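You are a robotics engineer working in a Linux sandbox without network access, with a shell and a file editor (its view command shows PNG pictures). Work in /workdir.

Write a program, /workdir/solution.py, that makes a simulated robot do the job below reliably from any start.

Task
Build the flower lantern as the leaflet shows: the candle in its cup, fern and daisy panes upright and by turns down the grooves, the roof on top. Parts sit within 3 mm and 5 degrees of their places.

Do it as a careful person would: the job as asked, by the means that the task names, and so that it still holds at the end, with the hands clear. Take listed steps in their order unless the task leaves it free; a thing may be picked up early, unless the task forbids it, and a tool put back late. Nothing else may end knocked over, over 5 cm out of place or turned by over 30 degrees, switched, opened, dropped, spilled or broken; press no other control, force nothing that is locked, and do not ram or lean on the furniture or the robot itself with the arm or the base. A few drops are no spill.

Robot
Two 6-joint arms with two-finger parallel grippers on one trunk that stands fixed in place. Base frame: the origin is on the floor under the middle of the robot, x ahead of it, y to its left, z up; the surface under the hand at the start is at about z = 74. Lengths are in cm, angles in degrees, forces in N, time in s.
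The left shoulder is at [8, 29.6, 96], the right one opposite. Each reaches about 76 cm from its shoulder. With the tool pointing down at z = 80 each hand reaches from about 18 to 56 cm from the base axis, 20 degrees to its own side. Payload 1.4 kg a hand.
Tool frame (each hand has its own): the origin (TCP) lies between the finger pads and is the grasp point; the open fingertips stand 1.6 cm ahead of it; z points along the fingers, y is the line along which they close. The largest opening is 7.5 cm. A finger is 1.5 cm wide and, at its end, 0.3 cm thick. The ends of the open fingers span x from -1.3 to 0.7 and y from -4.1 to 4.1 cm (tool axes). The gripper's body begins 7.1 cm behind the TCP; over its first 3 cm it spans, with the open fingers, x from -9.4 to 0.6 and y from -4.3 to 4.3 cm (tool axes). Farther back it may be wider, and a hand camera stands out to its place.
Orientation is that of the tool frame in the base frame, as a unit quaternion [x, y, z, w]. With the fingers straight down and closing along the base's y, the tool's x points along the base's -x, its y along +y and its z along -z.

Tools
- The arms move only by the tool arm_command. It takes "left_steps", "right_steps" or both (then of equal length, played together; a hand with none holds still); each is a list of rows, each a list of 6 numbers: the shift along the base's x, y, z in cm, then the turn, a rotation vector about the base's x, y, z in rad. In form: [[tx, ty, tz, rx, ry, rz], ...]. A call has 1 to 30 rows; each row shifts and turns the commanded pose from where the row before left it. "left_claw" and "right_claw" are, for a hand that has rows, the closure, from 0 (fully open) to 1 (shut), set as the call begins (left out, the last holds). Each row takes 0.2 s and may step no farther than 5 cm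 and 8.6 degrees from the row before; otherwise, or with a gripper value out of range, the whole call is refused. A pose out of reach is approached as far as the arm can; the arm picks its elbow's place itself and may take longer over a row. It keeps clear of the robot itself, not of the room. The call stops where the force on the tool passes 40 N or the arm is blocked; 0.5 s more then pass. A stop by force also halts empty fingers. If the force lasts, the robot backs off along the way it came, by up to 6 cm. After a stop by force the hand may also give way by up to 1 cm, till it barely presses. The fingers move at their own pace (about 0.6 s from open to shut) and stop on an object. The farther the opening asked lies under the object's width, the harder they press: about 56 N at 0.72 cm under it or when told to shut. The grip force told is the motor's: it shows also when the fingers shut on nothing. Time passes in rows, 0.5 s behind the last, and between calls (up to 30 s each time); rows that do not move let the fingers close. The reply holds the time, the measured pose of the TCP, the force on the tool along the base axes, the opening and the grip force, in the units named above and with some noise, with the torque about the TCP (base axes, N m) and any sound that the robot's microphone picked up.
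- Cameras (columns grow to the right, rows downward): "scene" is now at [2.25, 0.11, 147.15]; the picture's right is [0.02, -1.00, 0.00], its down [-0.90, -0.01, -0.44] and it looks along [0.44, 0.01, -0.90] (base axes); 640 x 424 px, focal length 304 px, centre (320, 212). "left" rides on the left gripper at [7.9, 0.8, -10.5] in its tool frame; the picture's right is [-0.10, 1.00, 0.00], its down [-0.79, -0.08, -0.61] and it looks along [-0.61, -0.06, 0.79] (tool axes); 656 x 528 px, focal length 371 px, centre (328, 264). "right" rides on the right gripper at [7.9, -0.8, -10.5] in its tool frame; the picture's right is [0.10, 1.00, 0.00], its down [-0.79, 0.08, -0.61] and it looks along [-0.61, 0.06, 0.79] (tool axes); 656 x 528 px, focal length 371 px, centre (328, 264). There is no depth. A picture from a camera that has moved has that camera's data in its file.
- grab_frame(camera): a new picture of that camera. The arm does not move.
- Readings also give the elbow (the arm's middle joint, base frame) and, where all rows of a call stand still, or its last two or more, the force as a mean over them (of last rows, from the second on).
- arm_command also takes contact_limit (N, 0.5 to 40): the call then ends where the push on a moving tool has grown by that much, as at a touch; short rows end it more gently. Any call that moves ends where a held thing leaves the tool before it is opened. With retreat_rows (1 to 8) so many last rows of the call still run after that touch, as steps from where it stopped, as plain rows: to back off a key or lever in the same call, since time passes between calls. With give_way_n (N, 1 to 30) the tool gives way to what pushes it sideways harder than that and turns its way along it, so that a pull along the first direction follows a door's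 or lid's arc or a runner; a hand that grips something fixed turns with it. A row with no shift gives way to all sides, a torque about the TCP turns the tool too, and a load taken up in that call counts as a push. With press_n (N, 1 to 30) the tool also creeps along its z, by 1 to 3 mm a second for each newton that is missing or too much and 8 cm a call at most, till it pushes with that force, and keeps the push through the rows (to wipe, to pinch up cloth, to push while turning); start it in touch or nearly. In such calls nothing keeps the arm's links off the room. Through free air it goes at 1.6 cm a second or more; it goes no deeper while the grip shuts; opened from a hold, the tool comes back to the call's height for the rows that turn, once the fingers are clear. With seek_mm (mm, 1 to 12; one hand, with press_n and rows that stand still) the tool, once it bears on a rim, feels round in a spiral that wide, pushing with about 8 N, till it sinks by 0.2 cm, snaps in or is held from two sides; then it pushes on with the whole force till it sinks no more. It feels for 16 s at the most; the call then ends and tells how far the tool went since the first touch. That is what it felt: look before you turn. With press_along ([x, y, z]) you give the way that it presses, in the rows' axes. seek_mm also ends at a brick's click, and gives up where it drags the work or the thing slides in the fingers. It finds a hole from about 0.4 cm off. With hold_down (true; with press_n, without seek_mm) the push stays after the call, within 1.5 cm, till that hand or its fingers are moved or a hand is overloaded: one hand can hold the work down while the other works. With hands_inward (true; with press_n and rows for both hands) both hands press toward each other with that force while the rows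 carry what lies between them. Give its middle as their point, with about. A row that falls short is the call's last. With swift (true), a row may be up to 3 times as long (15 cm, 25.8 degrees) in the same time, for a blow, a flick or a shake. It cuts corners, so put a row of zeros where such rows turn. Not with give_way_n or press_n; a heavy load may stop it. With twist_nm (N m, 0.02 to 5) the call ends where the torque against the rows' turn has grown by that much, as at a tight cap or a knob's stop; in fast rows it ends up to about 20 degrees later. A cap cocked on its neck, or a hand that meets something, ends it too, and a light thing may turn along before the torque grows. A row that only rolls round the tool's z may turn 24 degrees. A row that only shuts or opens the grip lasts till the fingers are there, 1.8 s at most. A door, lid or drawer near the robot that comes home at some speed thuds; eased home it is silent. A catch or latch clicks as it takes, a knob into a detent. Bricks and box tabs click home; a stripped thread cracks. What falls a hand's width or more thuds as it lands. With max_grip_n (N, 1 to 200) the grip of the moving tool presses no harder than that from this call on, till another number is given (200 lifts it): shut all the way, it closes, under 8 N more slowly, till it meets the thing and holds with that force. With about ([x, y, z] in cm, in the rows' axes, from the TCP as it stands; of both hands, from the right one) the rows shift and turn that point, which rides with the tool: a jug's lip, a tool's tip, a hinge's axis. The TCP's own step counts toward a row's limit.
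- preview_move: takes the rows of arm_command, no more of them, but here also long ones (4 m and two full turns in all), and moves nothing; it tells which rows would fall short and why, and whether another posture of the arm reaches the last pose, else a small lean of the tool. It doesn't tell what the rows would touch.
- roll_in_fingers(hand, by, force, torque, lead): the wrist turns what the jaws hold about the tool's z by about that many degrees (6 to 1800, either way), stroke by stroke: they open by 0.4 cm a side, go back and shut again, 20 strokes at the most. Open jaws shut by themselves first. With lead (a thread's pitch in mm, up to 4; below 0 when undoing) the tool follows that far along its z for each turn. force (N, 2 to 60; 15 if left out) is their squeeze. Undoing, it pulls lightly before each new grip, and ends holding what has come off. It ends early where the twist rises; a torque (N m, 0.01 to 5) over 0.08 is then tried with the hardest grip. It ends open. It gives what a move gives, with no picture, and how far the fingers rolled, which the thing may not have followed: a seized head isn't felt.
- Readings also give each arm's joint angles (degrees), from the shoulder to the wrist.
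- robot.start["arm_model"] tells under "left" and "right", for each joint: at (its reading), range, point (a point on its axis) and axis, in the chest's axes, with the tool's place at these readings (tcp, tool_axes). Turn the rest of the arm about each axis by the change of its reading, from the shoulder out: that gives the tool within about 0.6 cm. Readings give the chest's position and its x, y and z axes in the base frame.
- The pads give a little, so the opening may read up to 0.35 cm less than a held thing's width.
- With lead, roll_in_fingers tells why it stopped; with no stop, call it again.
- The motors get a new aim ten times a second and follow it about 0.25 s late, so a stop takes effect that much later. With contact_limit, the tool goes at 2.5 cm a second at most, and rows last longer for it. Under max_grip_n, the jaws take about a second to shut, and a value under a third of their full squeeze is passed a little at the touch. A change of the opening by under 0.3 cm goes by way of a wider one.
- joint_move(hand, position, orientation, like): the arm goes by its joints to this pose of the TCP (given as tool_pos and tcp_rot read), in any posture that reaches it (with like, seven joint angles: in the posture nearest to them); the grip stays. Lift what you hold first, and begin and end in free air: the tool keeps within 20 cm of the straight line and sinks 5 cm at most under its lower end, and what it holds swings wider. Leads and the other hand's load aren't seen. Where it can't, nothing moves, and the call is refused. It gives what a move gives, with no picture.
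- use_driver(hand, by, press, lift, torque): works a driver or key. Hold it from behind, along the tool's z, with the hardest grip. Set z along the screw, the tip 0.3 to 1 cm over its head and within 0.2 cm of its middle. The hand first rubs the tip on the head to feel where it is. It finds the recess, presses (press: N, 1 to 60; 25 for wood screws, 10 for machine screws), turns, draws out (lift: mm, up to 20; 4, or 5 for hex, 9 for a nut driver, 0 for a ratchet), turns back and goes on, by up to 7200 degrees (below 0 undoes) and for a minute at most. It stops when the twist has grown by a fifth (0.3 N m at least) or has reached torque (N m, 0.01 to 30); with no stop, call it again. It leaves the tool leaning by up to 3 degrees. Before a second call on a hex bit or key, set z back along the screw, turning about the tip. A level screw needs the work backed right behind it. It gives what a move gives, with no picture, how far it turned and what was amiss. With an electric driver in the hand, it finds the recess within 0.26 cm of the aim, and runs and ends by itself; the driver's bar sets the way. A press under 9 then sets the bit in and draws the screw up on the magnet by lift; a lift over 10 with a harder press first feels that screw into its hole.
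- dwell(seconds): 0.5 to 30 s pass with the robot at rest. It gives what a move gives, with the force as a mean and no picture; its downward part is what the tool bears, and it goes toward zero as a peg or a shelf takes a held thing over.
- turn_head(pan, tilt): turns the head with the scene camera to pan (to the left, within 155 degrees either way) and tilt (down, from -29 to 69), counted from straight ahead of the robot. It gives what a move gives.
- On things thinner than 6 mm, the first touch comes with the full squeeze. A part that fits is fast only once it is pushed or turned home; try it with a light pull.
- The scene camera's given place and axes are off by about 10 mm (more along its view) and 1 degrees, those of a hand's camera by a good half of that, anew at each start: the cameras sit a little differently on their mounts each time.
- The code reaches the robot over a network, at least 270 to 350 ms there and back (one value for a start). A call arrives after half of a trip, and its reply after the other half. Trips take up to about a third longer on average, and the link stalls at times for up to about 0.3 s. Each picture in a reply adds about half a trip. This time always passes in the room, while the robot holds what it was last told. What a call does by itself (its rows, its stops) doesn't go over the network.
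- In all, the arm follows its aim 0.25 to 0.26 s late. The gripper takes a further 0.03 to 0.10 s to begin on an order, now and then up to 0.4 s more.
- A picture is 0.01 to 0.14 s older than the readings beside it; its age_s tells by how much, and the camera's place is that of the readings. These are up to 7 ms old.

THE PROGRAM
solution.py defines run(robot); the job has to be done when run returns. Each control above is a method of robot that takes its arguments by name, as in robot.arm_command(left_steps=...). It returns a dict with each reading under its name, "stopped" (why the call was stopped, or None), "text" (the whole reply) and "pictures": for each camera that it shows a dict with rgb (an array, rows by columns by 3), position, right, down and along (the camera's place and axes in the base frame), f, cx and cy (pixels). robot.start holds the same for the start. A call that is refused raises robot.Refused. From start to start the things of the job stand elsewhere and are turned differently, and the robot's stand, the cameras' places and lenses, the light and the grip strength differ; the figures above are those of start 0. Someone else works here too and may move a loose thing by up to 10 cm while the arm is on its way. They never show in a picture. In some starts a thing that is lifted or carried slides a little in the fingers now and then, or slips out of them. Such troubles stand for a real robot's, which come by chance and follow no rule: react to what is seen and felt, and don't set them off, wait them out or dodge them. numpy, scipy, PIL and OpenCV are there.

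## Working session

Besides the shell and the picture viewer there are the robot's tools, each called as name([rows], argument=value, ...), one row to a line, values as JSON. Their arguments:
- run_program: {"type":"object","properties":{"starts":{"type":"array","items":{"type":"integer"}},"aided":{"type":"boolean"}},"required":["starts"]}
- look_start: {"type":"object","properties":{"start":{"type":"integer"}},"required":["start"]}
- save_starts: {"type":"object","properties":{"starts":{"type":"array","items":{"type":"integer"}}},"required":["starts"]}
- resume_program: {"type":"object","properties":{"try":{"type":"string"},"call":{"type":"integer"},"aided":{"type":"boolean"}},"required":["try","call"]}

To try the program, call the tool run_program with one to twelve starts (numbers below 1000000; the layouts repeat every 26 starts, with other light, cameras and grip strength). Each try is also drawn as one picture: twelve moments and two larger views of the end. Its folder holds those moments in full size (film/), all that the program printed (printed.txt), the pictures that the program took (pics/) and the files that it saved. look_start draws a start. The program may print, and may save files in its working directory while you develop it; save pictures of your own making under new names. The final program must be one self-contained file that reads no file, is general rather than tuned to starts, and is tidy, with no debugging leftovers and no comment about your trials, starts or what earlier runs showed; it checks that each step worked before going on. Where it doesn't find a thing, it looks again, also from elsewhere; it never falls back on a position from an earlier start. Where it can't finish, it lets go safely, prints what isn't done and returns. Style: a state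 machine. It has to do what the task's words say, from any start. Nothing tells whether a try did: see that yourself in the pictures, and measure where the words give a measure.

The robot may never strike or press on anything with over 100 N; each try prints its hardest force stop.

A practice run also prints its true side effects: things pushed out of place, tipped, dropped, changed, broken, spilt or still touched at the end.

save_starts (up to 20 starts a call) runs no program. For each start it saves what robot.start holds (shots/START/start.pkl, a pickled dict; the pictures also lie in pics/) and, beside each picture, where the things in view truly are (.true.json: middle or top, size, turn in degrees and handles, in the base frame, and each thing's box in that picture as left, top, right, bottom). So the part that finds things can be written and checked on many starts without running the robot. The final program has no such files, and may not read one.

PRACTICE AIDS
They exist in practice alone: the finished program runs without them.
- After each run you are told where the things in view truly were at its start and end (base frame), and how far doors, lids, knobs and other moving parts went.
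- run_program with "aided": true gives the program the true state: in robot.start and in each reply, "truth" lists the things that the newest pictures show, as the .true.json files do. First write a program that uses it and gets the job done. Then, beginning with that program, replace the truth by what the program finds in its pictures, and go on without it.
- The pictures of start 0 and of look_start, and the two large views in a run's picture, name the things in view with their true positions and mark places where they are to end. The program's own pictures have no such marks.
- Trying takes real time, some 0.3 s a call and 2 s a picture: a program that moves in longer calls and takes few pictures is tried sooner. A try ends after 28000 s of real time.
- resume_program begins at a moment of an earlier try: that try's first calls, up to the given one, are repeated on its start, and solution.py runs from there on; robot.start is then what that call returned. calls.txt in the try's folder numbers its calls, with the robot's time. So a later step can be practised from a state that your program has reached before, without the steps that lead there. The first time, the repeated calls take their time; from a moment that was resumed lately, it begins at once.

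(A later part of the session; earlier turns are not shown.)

View /workdir/dev/v.png

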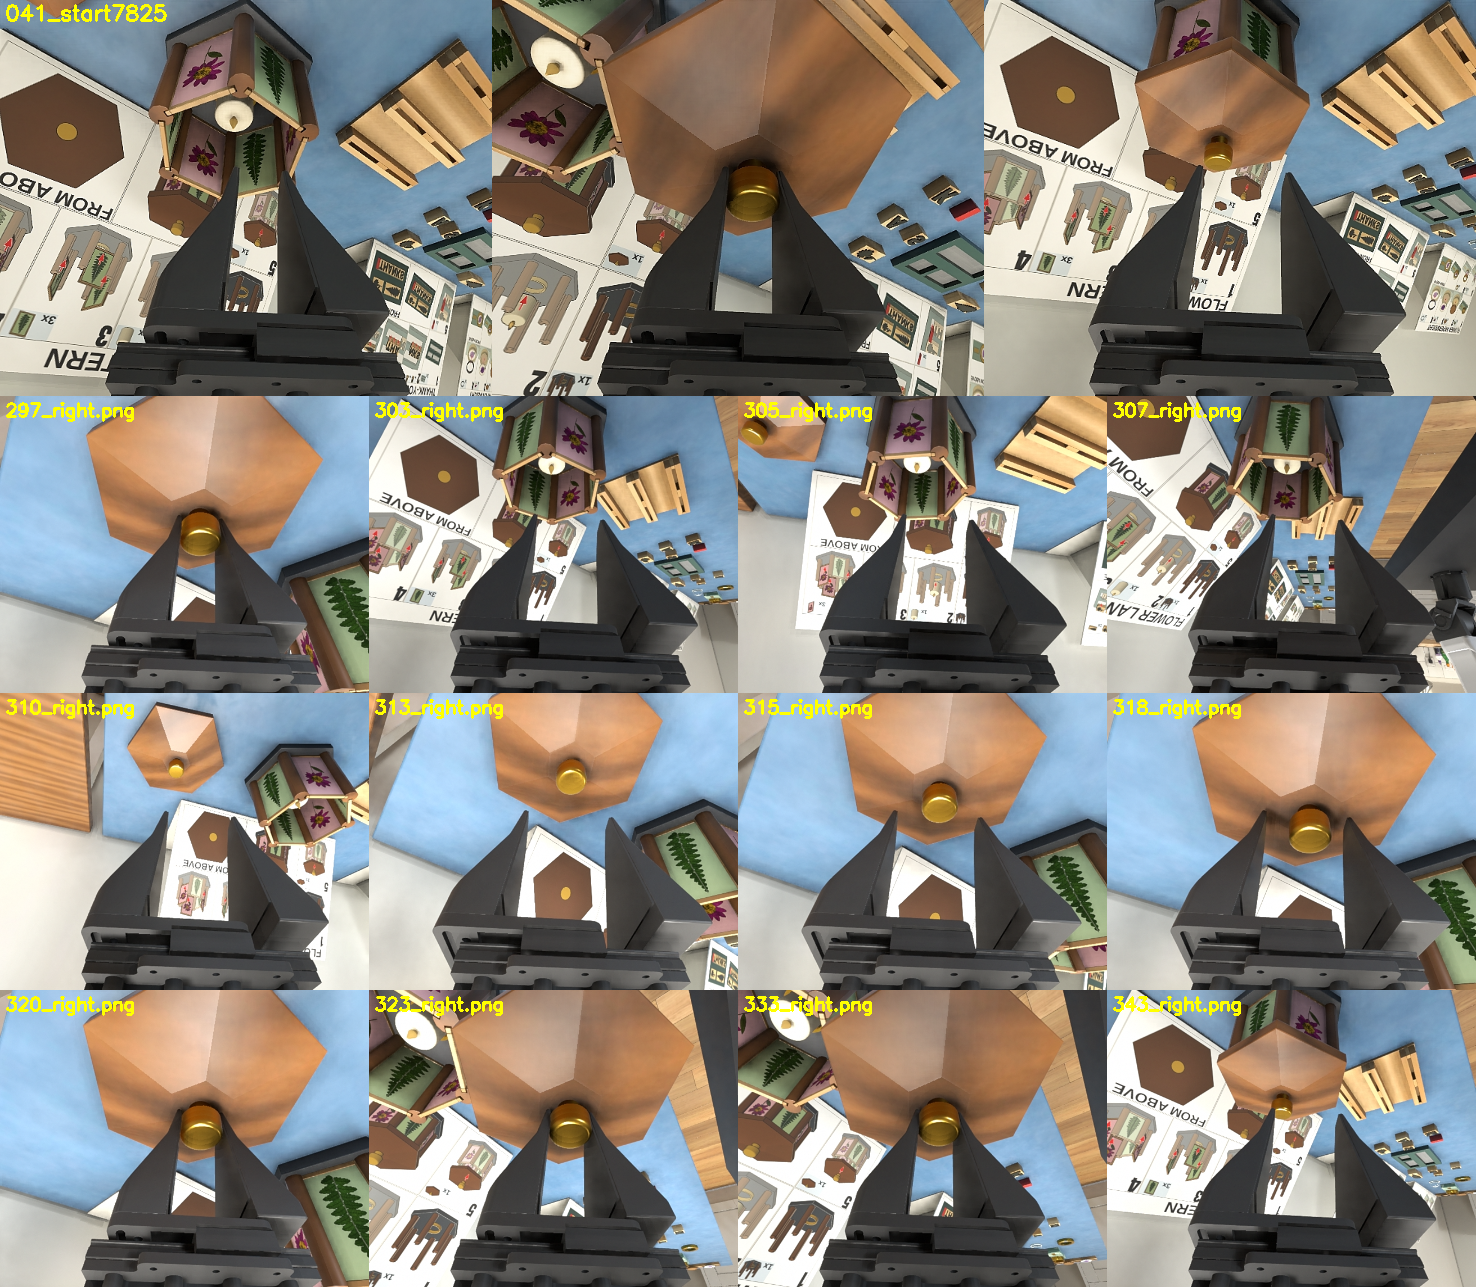

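run_program(starts=[7803,7804,7805,7806,7808])

```text
start 7803: the program ran to its end; ended at 603 s after 266 calls; force stops 0; side effects: none; picture: runs/042_start7803/film.png
truly, at the start (base frame, cm): lantern base middle [38.0, 8.6, 79.6], turned -90.0 degrees; battery candle middle [23.1, 11.4, 77.2], turned -86.0 degrees; fern pane middle [34.0, 37.1, 79.6], turned -110.0 degrees; daisy pane middle [31.5, 29.5, 79.6], turned -110.0 degrees; fern pane middle [37.3, 27.4, 79.6], turned -110.0 degrees; daisy pane middle [40.0, 34.9, 79.6], turned -110.0 degrees; fern pane middle [45.6, 32.8, 79.6], turned -110.0 degrees; daisy pane middle [42.8, 25.3, 79.6], turned -110.0 degrees; lantern roof middle [40.2, -15.1, 76.7], turned -97.0 degrees; pane stand middle [38.5, 31.2, 75.2], turned -110.0 degrees; letter k block middle [31.0, 51.0, 75.2], turned -85.0 degrees; letter a block middle [38.0, 51.0, 75.2], turned -87.0 degrees; locking wedge middle [31.0, 57.5, 75.0], turned -90.0 degrees; letter s block middle [38.5, 57.5, 75.2], turned -95.0 degrees; daisy block middle [45.6, 55.5, 75.2], turned -88.0 degrees; leaflet middle [59.7, 8.0, 87.3], turned -90.0 degrees
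truly, at the end (base frame, cm): lantern base middle [38.0, 8.6, 79.6], turned -90.0 degrees; battery candle middle [38.1, 8.6, 78.6], turned -115.0 degrees; fern pane middle [35.2, 3.6, 80.4], turned 151.0 degrees; daisy pane middle [40.9, 3.6, 80.4], turned -150.0 degrees; fern pane middle [43.8, 8.6, 80.4], turned 91.0 degrees; daisy pane middle [40.9, 13.6, 80.4], turned 151.0 degrees; fern pane middle [35.2, 13.6, 80.4], turned -149.0 degrees; daisy pane middle [32.3, 8.6, 80.4], turned 91.0 degrees; lantern roof middle [38.1, 8.6, 87.3], turned -89.0 degrees; letter a block middle [38.0, 51.0, 75.2], turned -87.0 degrees; corrugated card middle [19.4, -67.5, 75.4], turned -90.0 degrees; pane stand middle [38.4, 31.2, 75.2], turned -110.0 degrees; white blotter middle [27.6, -67.5, 75.3], turned -90.0 degrees; daisy block middle [45.6, 55.5, 75.2], turned -88.0 degrees; felt pad middle [35.8, -67.5, 75.4], turned -90.0 degrees; top board middle [44.0, -67.5, 75.8], turned -90.0 degrees
The lantern is built.

start 7804: the program ran to its end; ended at 518 s after 234 calls; force stops 0; side effects: none; picture: runs/042_start7804/film.png
truly, at the start (base frame, cm): lantern base middle [36.2, 7.7, 79.6], turned -90.0 degrees; battery candle middle [24.1, -4.3, 77.2], turned 134.0 degrees; fern pane middle [28.4, 35.3, 79.6], turned -123.0 degrees; daisy pane middle [24.2, 28.5, 79.6], turned -123.0 degrees; fern pane middle [29.4, 25.1, 79.6], turned -123.0 degrees; daisy pane middle [33.8, 31.7, 79.6], turned -123.0 degrees; fern pane middle [38.7, 28.5, 79.6], turned -123.0 degrees; daisy pane middle [34.3, 21.8, 79.6], turned -123.0 degrees; lantern roof middle [33.8, -17.7, 76.7], turned -90.0 degrees; pane stand middle [31.5, 28.5, 75.2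], turned -123.0 degrees; letter k block middle [26.0, 51.0, 75.2], turned -85.0 degrees; letter a block middle [33.0, 51.0, 75.2], turned -87.0 degrees; locking wedge middle [26.0, 57.5, 75.0], turned -90.0 degrees; letter s block middle [33.5, 57.5, 75.2], turned -95.0 degrees; daisy block middle [40.6, 55.5, 75.2], turned -88.0 degrees; leaflet middle [54.7, 8.0, 87.3], turned -90.0 degrees
truly, at the end (base frame, cm): lantern base middle [36.2, 7.7, 79.6], turned -90.0 degrees; battery candle middle [36.2, 7.8, 78.6], turned 116.0 degrees; fern pane middle [30.4, 7.7, 80.4], turned 90.0 degrees; daisy pane middle [33.2, 2.7, 80.4], turned 150.0 degrees; fern pane middle [38.9, 12.7, 80.4], turned 150.0 degrees; daisy pane middle [33.2, 12.6, 80.4], turned -150.0 degrees; fern pane middle [39.1, 2.7, 80.4], turned -150.0 degrees; daisy pane middle [41.9, 7.7, 80.4], turned 90.0 degrees; lantern roof middle [36.2, 7.6, 87.3], turned -90.0 degrees; letter a block middle [33.0, 51.0, 75.2], turned -87.0 degrees; pane stand middle [31.4, 28.5, 75.2], turned -124.0 degrees; white blotter middle [22.6, -67.5, 75.3], turned -90.0 degrees; daisy block middle [40.6, 55.5, 75.2], turned -88.0 degrees; corrugated card middle [14.4, -67.5, 75.4], turned -90.0 degrees; felt pad middle [30.8, -67.5, 75.4], turned -90.0 degrees; top board middle [39.0, -67.5, 75.8], turned -90.0 degrees
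The lantern is built.

start 7805: the program ran to its end; ended at 558 s after 252 calls; force stops 0; side effects: none; picture: runs/042_start7805/film.png
truly, at the start (base frame, cm): lantern base middle [35.3, -10.6, 79.6], turned -174.0 degrees; battery candle middle [32.8, -25.7, 77.2], turned -21.0 degrees; fern pane middle [31.6, 15.0, 79.6], turned -92.0 degrees; daisy pane middle [31.6, 7.0, 79.6], turned -92.0 degrees; fern pane middle [37.8, 6.8, 79.6], turned -92.0 degrees; daisy pane middle [38.1, 14.8, 79.6], turned -92.0 degrees; fern pane middle [44.0, 14.6, 79.6], turned -92.0 degrees; daisy pane middle [43.7, 6.6, 79.6], turned -92.0 degrees; lantern roof middle [33.9, -37.4, 76.7], turned 0.0 degrees; locking wedge middle [31.0, 37.5, 75.0], turned -90.0 degrees; letter s block middle [38.5, 37.5, 75.2], turned -95.0 degrees; letter k block middle [31.0, 31.0, 75.2], turned -85.0 degrees; type chase middle [40.0, 52.0, 74.7], turned -90.0 degrees; letter a block middle [38.0, 31.0, 75.2], turned -87.0 degrees; daisy block middle [45.6, 35.5, 75.2], turned -88.0 degrees; leaflet middle [59.7, -12.0, 87.3], turned -90.0 degrees
truly, at the end (base frame, cm): lantern base middle [35.3, -10.6, 79.6], turned -174.0 degrees; battery candle middle [35.2, -10.6, 78.6], turned -19.0 degrees; fern pane middle [30.1, -8.1, 80.4], turned -114.0 degrees; fern pane middle [35.8, -16.3, 80.4], turned -174.0 degrees; daisy pane middle [34.8, -4.9, 80.4], turned 6.0 degrees; fern pane middle [39.9, -7.1, 80.4], turned -55.0 degrees; daisy pane middle [30.6, -13.8, 80.4], turned -54.0 degrees; lantern roof middle [35.3, -10.5, 87.3], turned 6.0 degrees; locking wedge middle [31.0, 37.5, 75.0], turned -90.0 degrees; letter k block middle [31.0, 31.0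, 75.2], turned -85.0 degrees; letter s block middle [38.5, 37.5, 75.2], turned -95.0 degrees; type chase middle [40.0, 52.0, 74.7], turned -90.0 degrees; letter a block middle [38.0, 31.0, 75.2], turned -87.0 degrees; daisy block middle [45.6, 35.5, 75.2], turned -88.0 degrees; leaflet middle [59.7, 52.0, 87.3], turned -90.0 degrees
The lantern is built.

start 7806: the program ran to its end; ended at 554 s after 260 calls; force stops 0; side effects: none; picture: runs/042_start7806/film.png
truly, at the start (base frame, cm): lantern base middle [38.6, 7.8, 79.6], turned -112.0 degrees; battery candle middle [30.6, -15.4, 77.2], turned -125.0 degrees; fern pane middle [36.5, 34.6, 79.6], turned -83.0 degrees; daisy pane middle [37.8, 26.7, 79.6], turned -83.0 degrees; fern pane middle [44.0, 27.5, 79.6], turned -83.0 degrees; daisy pane middle [43.0, 35.4, 79.6], turned -83.0 degrees; fern pane middle [48.8, 36.2, 79.6], turned -83.0 degrees; daisy pane middle [49.9, 28.2, 79.6], turned -83.0 degrees; lantern roof middle [43.4, -17.0, 76.7], turned -89.0 degrees; letter k block middle [36.0, 51.0, 75.2], turned -85.0 degrees; locking wedge middle [36.0, 57.5, 75.0], turned -90.0 degrees; letter a block middle [43.0, 51.0, 75.2], turned -87.0 degrees; letter s block middle [43.5, 57.5, 75.2], turned -95.0 degrees; pane stand middle [43.3, 31.4, 75.2], turned -83.0 degrees; daisy block middle [50.6, 55.5, 75.2], turned -88.0 degrees; type chase middle [45.0, 72.0, 74.7], turned -90.0 degrees
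truly, at the end (base frame, cm): lantern base middle [38.6, 7.8, 79.6], turned -112.0 degrees; battery candle middle [38.7, 7.8, 78.6], turned -85.0 degrees; fern pane middle [43.1, 11.3, 80.4], turned 128.0 degrees; daisy pane middle [37.7, 13.5, 80.4], turned 8.0 degrees; fern pane middle [33.2, 10.0, 80.4], turned -112.0 degrees; daisy pane middle [34.0, 4.4, 80.4], turned 128.0 degrees; fern pane middle [39.4, 2.1, 80.4], turned -172.0 degrees; daisy pane middle [43.9, 5.7, 80.4], turned -112.0 degrees; lantern roof middle [38.6, 7.9, 87.3], turned -52.0 degrees; letter k block middle [36.0, 51.0, 75.2], turned -85.0 degrees; locking wedge middle [36.0, 57.5, 75.0], turned -90.0 degrees; corrugated card middle [24.4, -67.5, 75.4], turned -90.0 degrees; letter a block middle [43.0, 51.0, 75.2], turned -87.0 degrees; white blotter middle [32.6, -67.5, 75.3], turned -90.0 degrees; letter s block middle [43.5, 57.5, 75.2], turned -95.0 degrees; pane stand middle [43.3, 31.4, 75.2], turned -83.0 degrees
The lantern is built.

start 7808: the program ran to its end; ended at 580 s after 267 calls; force stops 0; side effects: none; picture: runs/042_start7808/film.png
truly, at the start (base frame, cm): lantern base middle [44.0, 3.2, 79.6], turned -94.0 degrees; battery candle middle [30.5, -1.4, 77.2], turned 12.0 degrees; fern pane middle [36.4, 26.1, 79.6], turned -93.0 degrees; daisy pane middle [36.2, 18.1, 79.6], turned -93.0 degrees; fern pane middle [42.4, 17.8, 79.6], turned -93.0 degrees; daisy pane middle [42.9, 25.7, 79.6], turned -93.0 degrees; fern pane middle [48.8, 25.4, 79.6], turned -93.0 degrees; daisy pane middle [48.3, 17.4, 79.6], turned -93.0 degrees; lantern roof middle [45.8, -17.5, 76.7], turned -92.0 degrees; locking wedge middle [36.0, 52.5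, 75.0], turned -90.0 degrees; letter k block middle [36.0, 46.0, 75.2], turned -85.0 degrees; letter a block middle [43.0, 46.0, 75.2], turned -87.0 degrees; letter s block middle [43.5, 52.5, 75.2], turned -95.0 degrees; daisy block middle [50.6, 50.5, 75.2], turned -88.0 degrees; type chase middle [45.0, 67.0, 74.7], turned -90.0 degrees; pane stand middle [42.5, 21.8, 75.2], turned -93.0 degrees
truly, at the end (base frame, cm): lantern base middle [40.3, 5.0, 79.6], turned -93.0 degrees; battery candle middle [40.5, 5.0, 78.6], turned 23.0 degrees; fern pane middle [37.2, 0.3, 80.4], turned -33.0 degrees; daisy pane middle [34.6, 5.4, 80.4], turned -93.0 degrees; fern pane middle [46.1, 4.7, 80.4], turned -93.0 degrees; daisy pane middle [43.6, 9.8, 80.4], turned -33.0 degrees; fern pane middle [37.8, 10.2, 80.4], turned 27.0 degrees; daisy pane middle [43.0, -0.1, 80.4], turned 27.0 degrees; lantern roof middle [40.4, 5.1, 87.3], turned -93.0 degrees; letter k block middle [36.0, 46.0, 75.2], turned -85.0 degrees; locking wedge middle [36.0, 52.5, 75.0], turned -90.0 degrees; letter a block middle [43.0, 46.0, 75.2], turned -87.0 degrees; letter s block middle [43.5, 52.5, 75.2], turned -95.0 degrees; corrugated card middle [24.4, -72.5, 75.4], turned -90.0 degrees; white blotter middle [32.6, -72.5, 75.3], turned -90.0 degrees; daisy block middle [50.6, 50.5, 75.2], turned -88.0 degrees
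The lantern is built.
```

```bash
cd /workdir; md5sum solution.py dev/final_v2.py; wc solution.py; ls; ls dev; cat dev/endv.py
```

```text
5ddc2fe3b04102f25a692703c6fa5f30  solution.py
5ddc2fe3b04102f25a692703c6fa5f30  dev/final_v2.py
 1828 10677 91559 solution.py
__pycache__
dev
pics
runs
shots
solution.py
src
start0
__pycache__
acc.py
build.py
c1.py
c2.py
c3.py
c4.py
c5.py
c6.py
c7.py
c8.py
c9.py
devlog.py
e1.py
ed.py
endv.py
final_v1.py
final_v2.py
hook_bump.py
hook_faults.py
kin.py
kin0.py
lib.py
m1.py
m10.py
m11.py
m12.py
m13.py
m14.py
m15.py
m16.py
m17.py
m18.py
m19.py
m2.py
m20.py
m21.py
m22.py
m23.py
m3.py
m4.py
m5.py
m6.py
m7.py
m8.py
m9.py
mk.sh
ovl.py
ovv.py
show.py
src_old
src_v1
sumry.py
t1.py
t10.py
t2.py
t3.py
t4.py
t4r.py
t5.py
t6.py
t7.py
t8.py
t9.py
tl.py
v.png
v0.py
v1.png
xlib.py
import sys,glob,cv2,numpy as np
rows=[]
for r in sys.argv[1:]:
    r=glob.glob(f'/workdir/runs/{r}')[0];P=sorted(p for p in glob.glob(r+'/pics/*.png'))
    ims=[cv2.resize(cv2.imread(p),(492,396)) for p in (P[-7],P[-2],P[-1])]
    cv2.putText(ims[0],r.split('/')[-1],(5,20),0,.7,(0,255,255),2);rows.append(np.hstack(ims))
cv2.imwrite('/workdir/dev/v.png',np.vstack(rows))
```

```bash
cd /workdir; ls runs | tail -30; python3 dev/endv.py 042_start7805; cat runs/042_start7805/printed.txt
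```

```text
033_start5206
034_start5203
035_start5203
036_start5203
038_start49
038_start5200
038_start5203
038_start5206
039_start7807
039_start7809
039_start7810
039_start7811
039_start7812
039_start7813
040_start7814
040_start7816
040_start7817
040_start7818
040_start7821
040_start7822
041_start7800
041_start7801
041_start7802
041_start7824
041_start7825
042_start7803
042_start7804
042_start7805
042_start7806
042_start7808
The lantern is built.
```

View /workdir/dev/v.png

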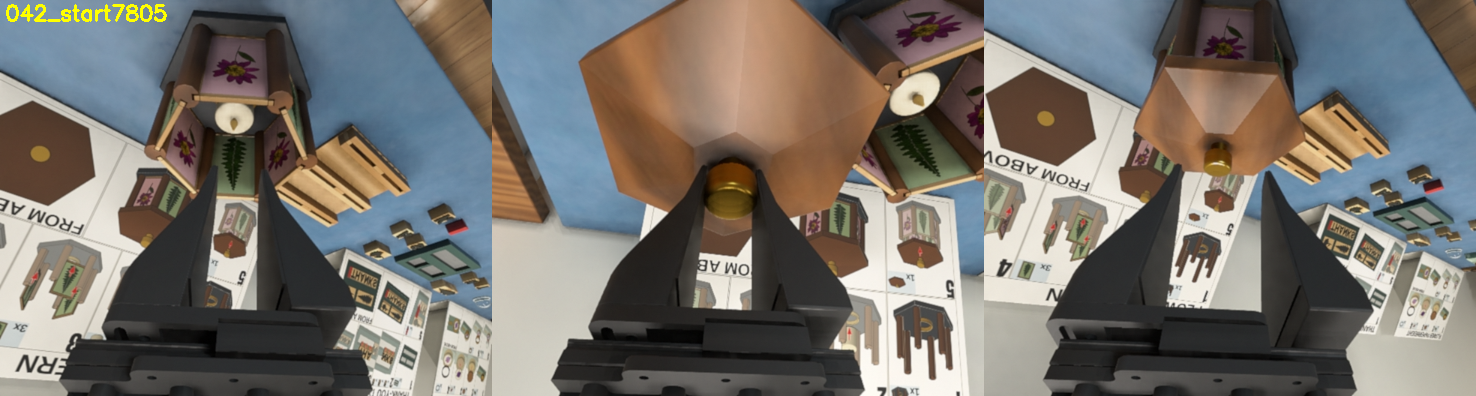

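run_program(starts=[7815,7819,7820,7823])

```text
start 7815: the program ran to its end; ended at 678 s after 297 calls; force stops 0; side effects: none; picture: runs/043_start7815/film.png
truly, at the start (base frame, cm): lantern base middle [35.3, -7.2, 79.6], turned -83.0 degrees; battery candle middle [20.5, -28.4, 77.2], turned 144.0 degrees; daisy pane middle [24.0, 10.1, 79.6], turned -74.0 degrees; fern pane middle [30.0, 11.8, 79.6], turned -74.0 degrees; daisy pane middle [27.9, 19.5, 79.6], turned -74.0 degrees; fern pane middle [33.6, 21.1, 79.6], turned -74.0 degrees; daisy pane middle [35.7, 13.4, 79.6], turned -74.0 degrees; lantern roof middle [34.9, -34.3, 76.7], turned 179.0 degrees; pane stand middle [28.8, 15.6, 75.2], turned -74.0 degrees; leaflet middle [54.7, -7.0, 87.3], turned -90.0 degrees; letter a block middle [33.0, 36.0, 75.2], turned -87.0 degrees; letter k block middle [26.0, 36.0, 75.2], turned -85.0 degrees; daisy block middle [40.6, 40.5, 75.2], turned -88.0 degrees; letter s block middle [33.5, 42.5, 75.2], turned -95.0 degrees
truly, at the end (base frame, cm): lantern base middle [35.3, -7.2, 79.6], turned -83.0 degrees; battery candle middle [35.3, -7.1, 78.6], turned -13.0 degrees; fern pane middle [41.0, -6.4, 80.4], turned -84.0 degrees; daisy pane middle [38.8, -11.7, 80.4], turned -144.0 degrees; fern pane middle [33.1, -12.4, 80.4], turned 156.0 degrees; daisy pane middle [37.6, -2.0, 80.4], turned -23.0 degrees; fern pane middle [31.9, -2.6, 80.4], turned 37.0 degrees; daisy pane middle [29.6, -7.8, 80.4], turned -83.0 degrees; lantern roof middle [35.3, -7.1, 87.3], turned -143.0 degrees; locking wedge middle [26.0, 42.5, 75.0], turned -90.0 degrees; letter k block middle [26.0, 36.0, 75.2], turned -85.0 degrees;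 letter s block middle [33.5, 42.5, 75.2], turned -95.0 degrees; letter a block middle [33.0, 36.0, 75.2], turned -87.0 degrees; type chase middle [35.0, 57.0, 74.7], turned -90.0 degrees; daisy block middle [40.6, 40.5, 75.2], turned -88.0 degrees; leaflet middle [54.7, 57.0, 87.3], turned -90.0 degrees
The candle is not where it was.
The lantern is built.

start 7819: the program ran to its end; ended at 621 s after 282 calls; force stops 0; side effects: none; picture: runs/043_start7819/film.png
truly, at the start (base frame, cm): lantern base middle [28.4, -12.2, 79.6], turned 175.0 degrees; battery candle middle [20.5, -25.6, 77.2], turned -57.0 degrees; fern pane middle [24.6, 11.7, 79.6], turned -96.0 degrees; daisy pane middle [24.0, 3.8, 79.6], turned -96.0 degrees; fern pane middle [30.1, 3.1, 79.6], turned -96.0 degrees; daisy pane middle [31.0, 11.0, 79.6], turned -96.0 degrees; fern pane middle [36.9, 10.4, 79.6], turned -96.0 degrees; daisy pane middle [36.0, 2.4, 79.6], turned -96.0 degrees; lantern roof middle [34.6, -30.4, 76.7], turned -88.0 degrees; pane stand middle [30.4, 7.1, 75.2], turned -96.0 degrees; leaflet middle [54.7, -12.4, 87.3], turned -90.0 degrees; letter k block middle [26.0, 31.0, 75.2], turned -85.0 degrees; letter a block middle [33.0, 31.0, 75.2], turned -87.0 degrees; locking wedge middle [26.0, 37.5, 75.0], turned -90.0 degrees; letter s block middle [33.5, 37.5, 75.2], turned -95.0 degrees; daisy block middle [40.6, 35.5, 75.2], turned -88.0 degrees
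truly, at the end (base frame, cm): lantern base middle [28.4, -12.2, 79.6], turned 175.0 degrees; battery candle middle [28.5, -12.2, 78.6], turned 106.0 degrees; fern pane middle [23.7, -9.0, 80.4], turned -125.0 degrees; fern pane middle [27.9, -18.0, 80.4], turned 175.0 degrees; fern pane middle [33.7, -9.9, 80.4], turned -65.0 degrees; daisy pane middle [28.9, -6.5, 80.4], turned 175.0 degrees; lantern roof middle [28.5, -12.3, 87.3], turned -5.0 degrees; locking wedge middle [26.0, 37.5, 75.0], turned -90.0 degrees; letter s block middle [33.5, 37.5, 75.2], turned -95.0 degrees; letter k block middle [26.0, 31.0, 75.2], turned -85.0 degrees; type chase middle [35.0, 52.0, 74.7], turned -90.0 degrees; letter a block middle [33.0, 31.0, 75.2], turned -87.0 degrees; daisy block middle [40.6, 35.5, 75.2], turned -88.0 degrees; leaflet middle [54.7, 52.0, 87.3], turned -90.0 degrees
The lantern is built.

start 7820: the program ran to its end; ended at 675 s after 306 calls; force stops 0; side effects: none; picture: runs/043_start7820/film.png
truly, at the start (base frame, cm): lantern base middle [47.6, -2.2, 79.6], turned 164.0 degrees; battery candle middle [36.4, -18.8, 77.2], turned -156.0 degrees; fern pane middle [41.3, 24.1, 79.6], turned -75.0 degrees; daisy pane middle [43.6, 16.4, 79.6], turned -75.0 degrees; fern pane middle [49.6, 18.0, 79.6], turned -75.0 degrees; daisy pane middle [47.6, 25.7, 79.6], turned -75.0 degrees; fern pane middle [53.3, 27.2, 79.6], turned -75.0 degrees; daisy pane middle [55.4, 19.5, 79.6], turned -75.0 degrees; lantern roof middle [48.3, -21.8, 76.7], turned -92.0 degrees; pane stand middle [48.5, 21.8, 75.2], turned -75.0 degrees; letter k block middle [41.0, 41.0, 75.2], turned -85.0 degrees; letter a block middle [48.0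, 41.0, 75.2], turned -87.0 degrees; locking wedge middle [41.0, 47.5, 75.0], turned -90.0 degrees; letter s block middle [48.5, 47.5, 75.2], turned -95.0 degrees; daisy block middle [55.6, 45.5, 75.2], turned -88.0 degrees; leaflet middle [69.4, -12.5, 87.3], turned -88.0 degrees
truly, at the end (base frame, cm): lantern base middle [39.0, 0.1, 79.6], turned 140.0 degrees; battery candle middle [39.1, 0.1, 78.6], turned -180.0 degrees; fern pane middle [33.4, 1.1, 80.4], turned -100.0 degrees; daisy pane middle [35.3, -4.3, 80.4], turned -40.0 degrees; fern pane middle [41.0, -5.4, 80.4], turned 20.0 degrees; daisy pane middle [37.1, 5.5, 80.4], turned 20.0 degrees; fern pane middle [42.7, 4.4, 80.4], turned -40.0 degrees; daisy pane middle [44.7, -0.9, 80.4], turned -100.0 degrees; lantern roof middle [39.1, 0.1, 87.3], turned -100.0 degrees; locking wedge middle [41.0, 47.5, 75.0], turned -90.0 degrees; letter k block middle [41.0, 41.0, 75.2], turned -85.0 degrees; letter a block middle [48.0, 41.0, 75.2], turned -87.0 degrees; letter s block middle [48.5, 47.5, 75.2], turned -95.0 degrees; corrugated card middle [29.4, -77.5, 75.4], turned -90.0 degrees; type chase middle [50.0, 62.0, 74.7], turned -90.0 degrees
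The lantern is built.

start 7823: the program ran to its end; ended at 713 s after 319 calls; force stops 0; side effects: none; picture: runs/043_start7823/film.png
truly, at the start (base frame, cm): lantern base middle [45.8, -4.9, 79.6], turned -39.0 degrees; battery candle middle [49.4, -21.0, 77.2], turned 134.0 degrees; fern pane middle [27.3, 10.0, 79.6], turned -44.0 degrees; daisy pane middle [33.2, 4.6, 79.6], turned -44.0 degrees; fern pane middle [37.6, 9.0, 79.6], turned -44.0 degrees; daisy pane middle [31.8, 14.6, 79.6], turned -44.0 degrees; fern pane middle [35.9, 18.9, 79.6], turned -44.0 degrees; daisy pane middle [41.7, 13.3, 79.6], turned -44.0 degrees; lantern roof middle [63.3, -15.0, 76.7], turned -46.0 degrees; pane stand middle [34.6, 11.7, 75.2], turned -44.0 degrees; letter a block middle [19.1, 27.6, 75.2], turned -42.0 degrees; letter k block middle [14.1, 22.6, 75.2], turned -40.0 degrees; daisy block middle [21.3, 36.1, 75.2], turned -43.0 degrees; letter s block middle [14.9, 32.5, 75.2], turned -50.0 degrees; leaflet middle [64.1, 13.7, 87.3], turned -46.0 degrees; type chase middle [5.7, 43.8, 74.7], turned -45.0 degrees
truly, at the end (base frame, cm): lantern base middle [43.4, -4.3, 79.6], turned -38.0 degrees; battery candle middle [43.5, -4.2, 78.6], turned 171.0 degrees; fern pane middle [49.1, -5.2, 80.4], turned -98.0 degrees; daisy pane middle [45.5, -9.6, 80.4], turned -158.0 degrees; fern pane middle [39.9, -8.8, 80.4], turned -38.0 degrees; daisy pane middle [37.8, -3.4, 80.4], turned -98.0 degrees; fern pane middle [41.3, 1.0, 80.4], turned 23.0 degrees; daisy pane middle [47.0, 0.2, 80.4], turned -38.0 degrees; lantern roof middle [43.4, -4.3, 87.3], turned -37.0 degrees; leaflet middle [19.6, 57.7, 87.3], turned -45.0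 degrees; daisy block middle [21.3, 36.1, 75.2], turned -43.0 degrees; letter s block middle [14.9, 32.5, 75.2], turned -50.0 degrees; type chase middle [5.7, 43.8, 74.7], turned -45.0 degrees; letter a block middle [19.1, 27.6, 75.2], turned -42.0 degrees; letter k block middle [14.1, 22.6, 75.2], turned -40.0 degrees
The base is not where it was.
The lantern is built.
```

```bash
cd /workdir; python3 dev/endv.py 043_start7819 043_start7820 043_start7823; md5sum solution.py; grep -nE "open\(|np\.load|imread|pickle|truth|imwrite|time\.sleep|start ?[0-9]" solution.py; grep -n "^import\|^from" solution.py; grep -n "print(" solution.py
```

```text
5ddc2fe3b04102f25a692703c6fa5f30  solution.py
7:import itertools
8:import math
9:from dataclasses import dataclass, replace
10:from functools import cache, cached_property, reduce
12:import cv2
13:import numpy as np
14:from scipy.ndimage import gaussian_filter1d, median_filter
15:from scipy.spatial.transform import Rotation
1425:        print(f"{trouble[0].upper()}{trouble[1:]}.")
1518:                print(f"The {arm.hand} camera does not show its fingers well; its stated place is used.")
1824:        print(f"Not done, as {self.trouble}. Not in place: {', '.join(undone)}." if undone else "The lantern is built.")
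```

View /workdir/dev/v.png

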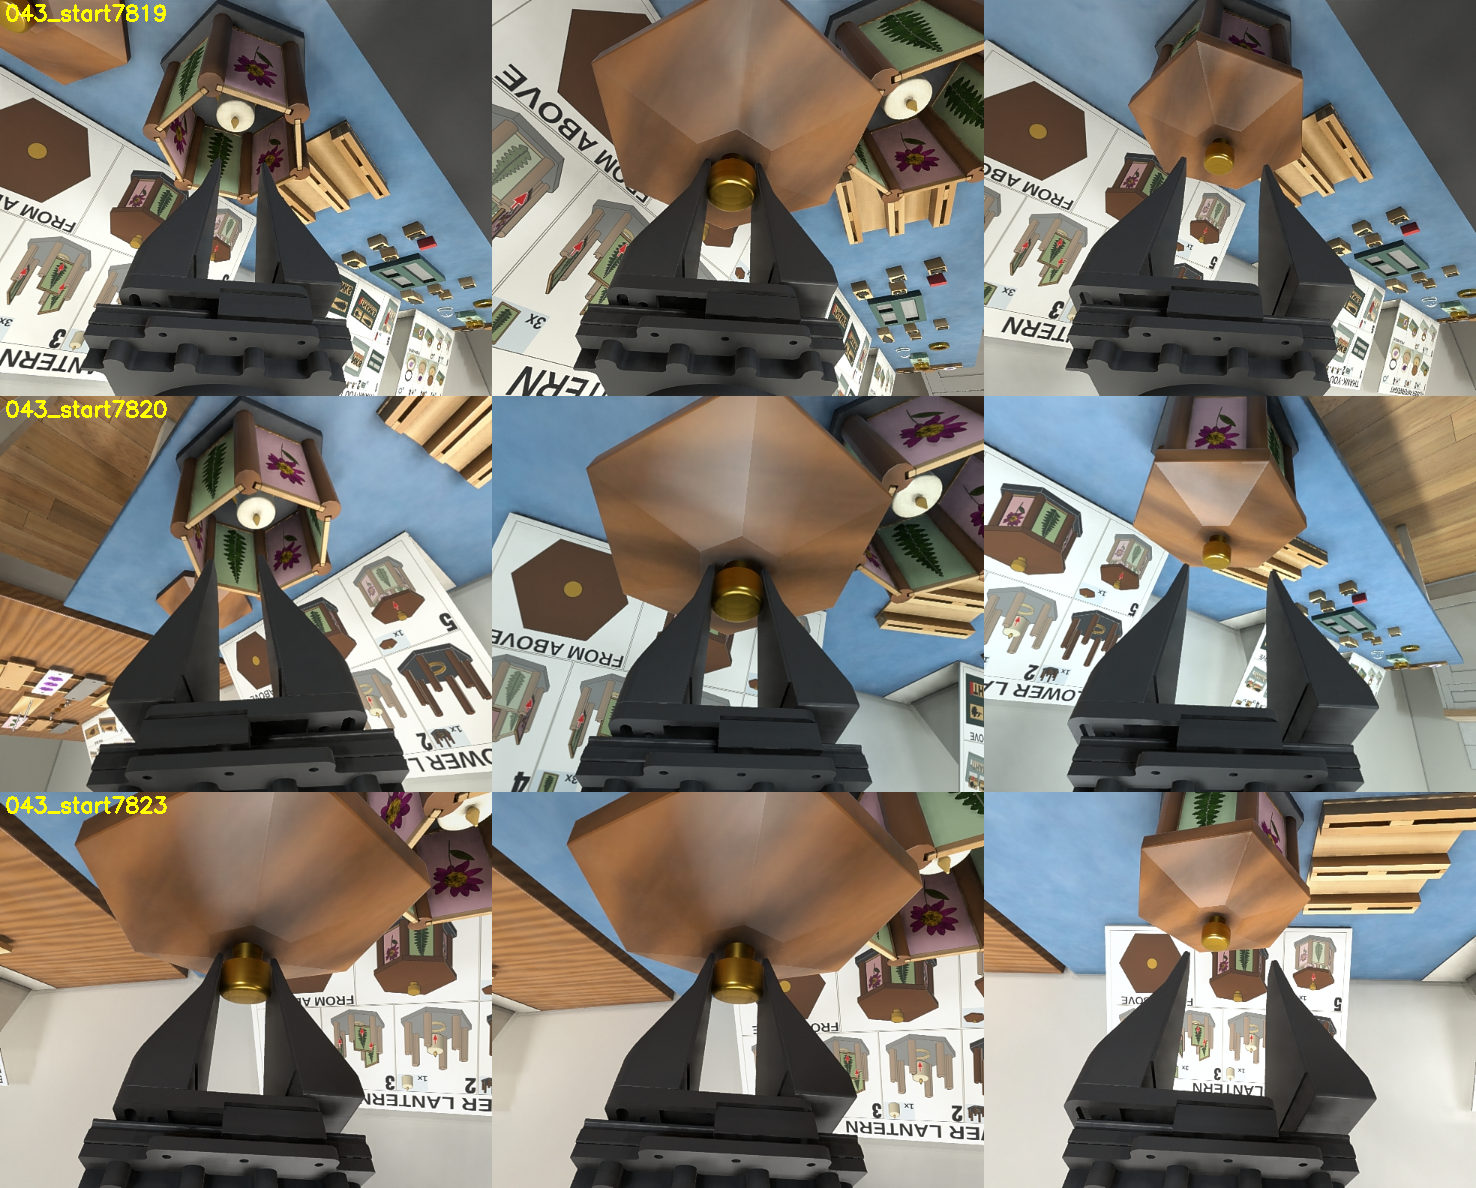

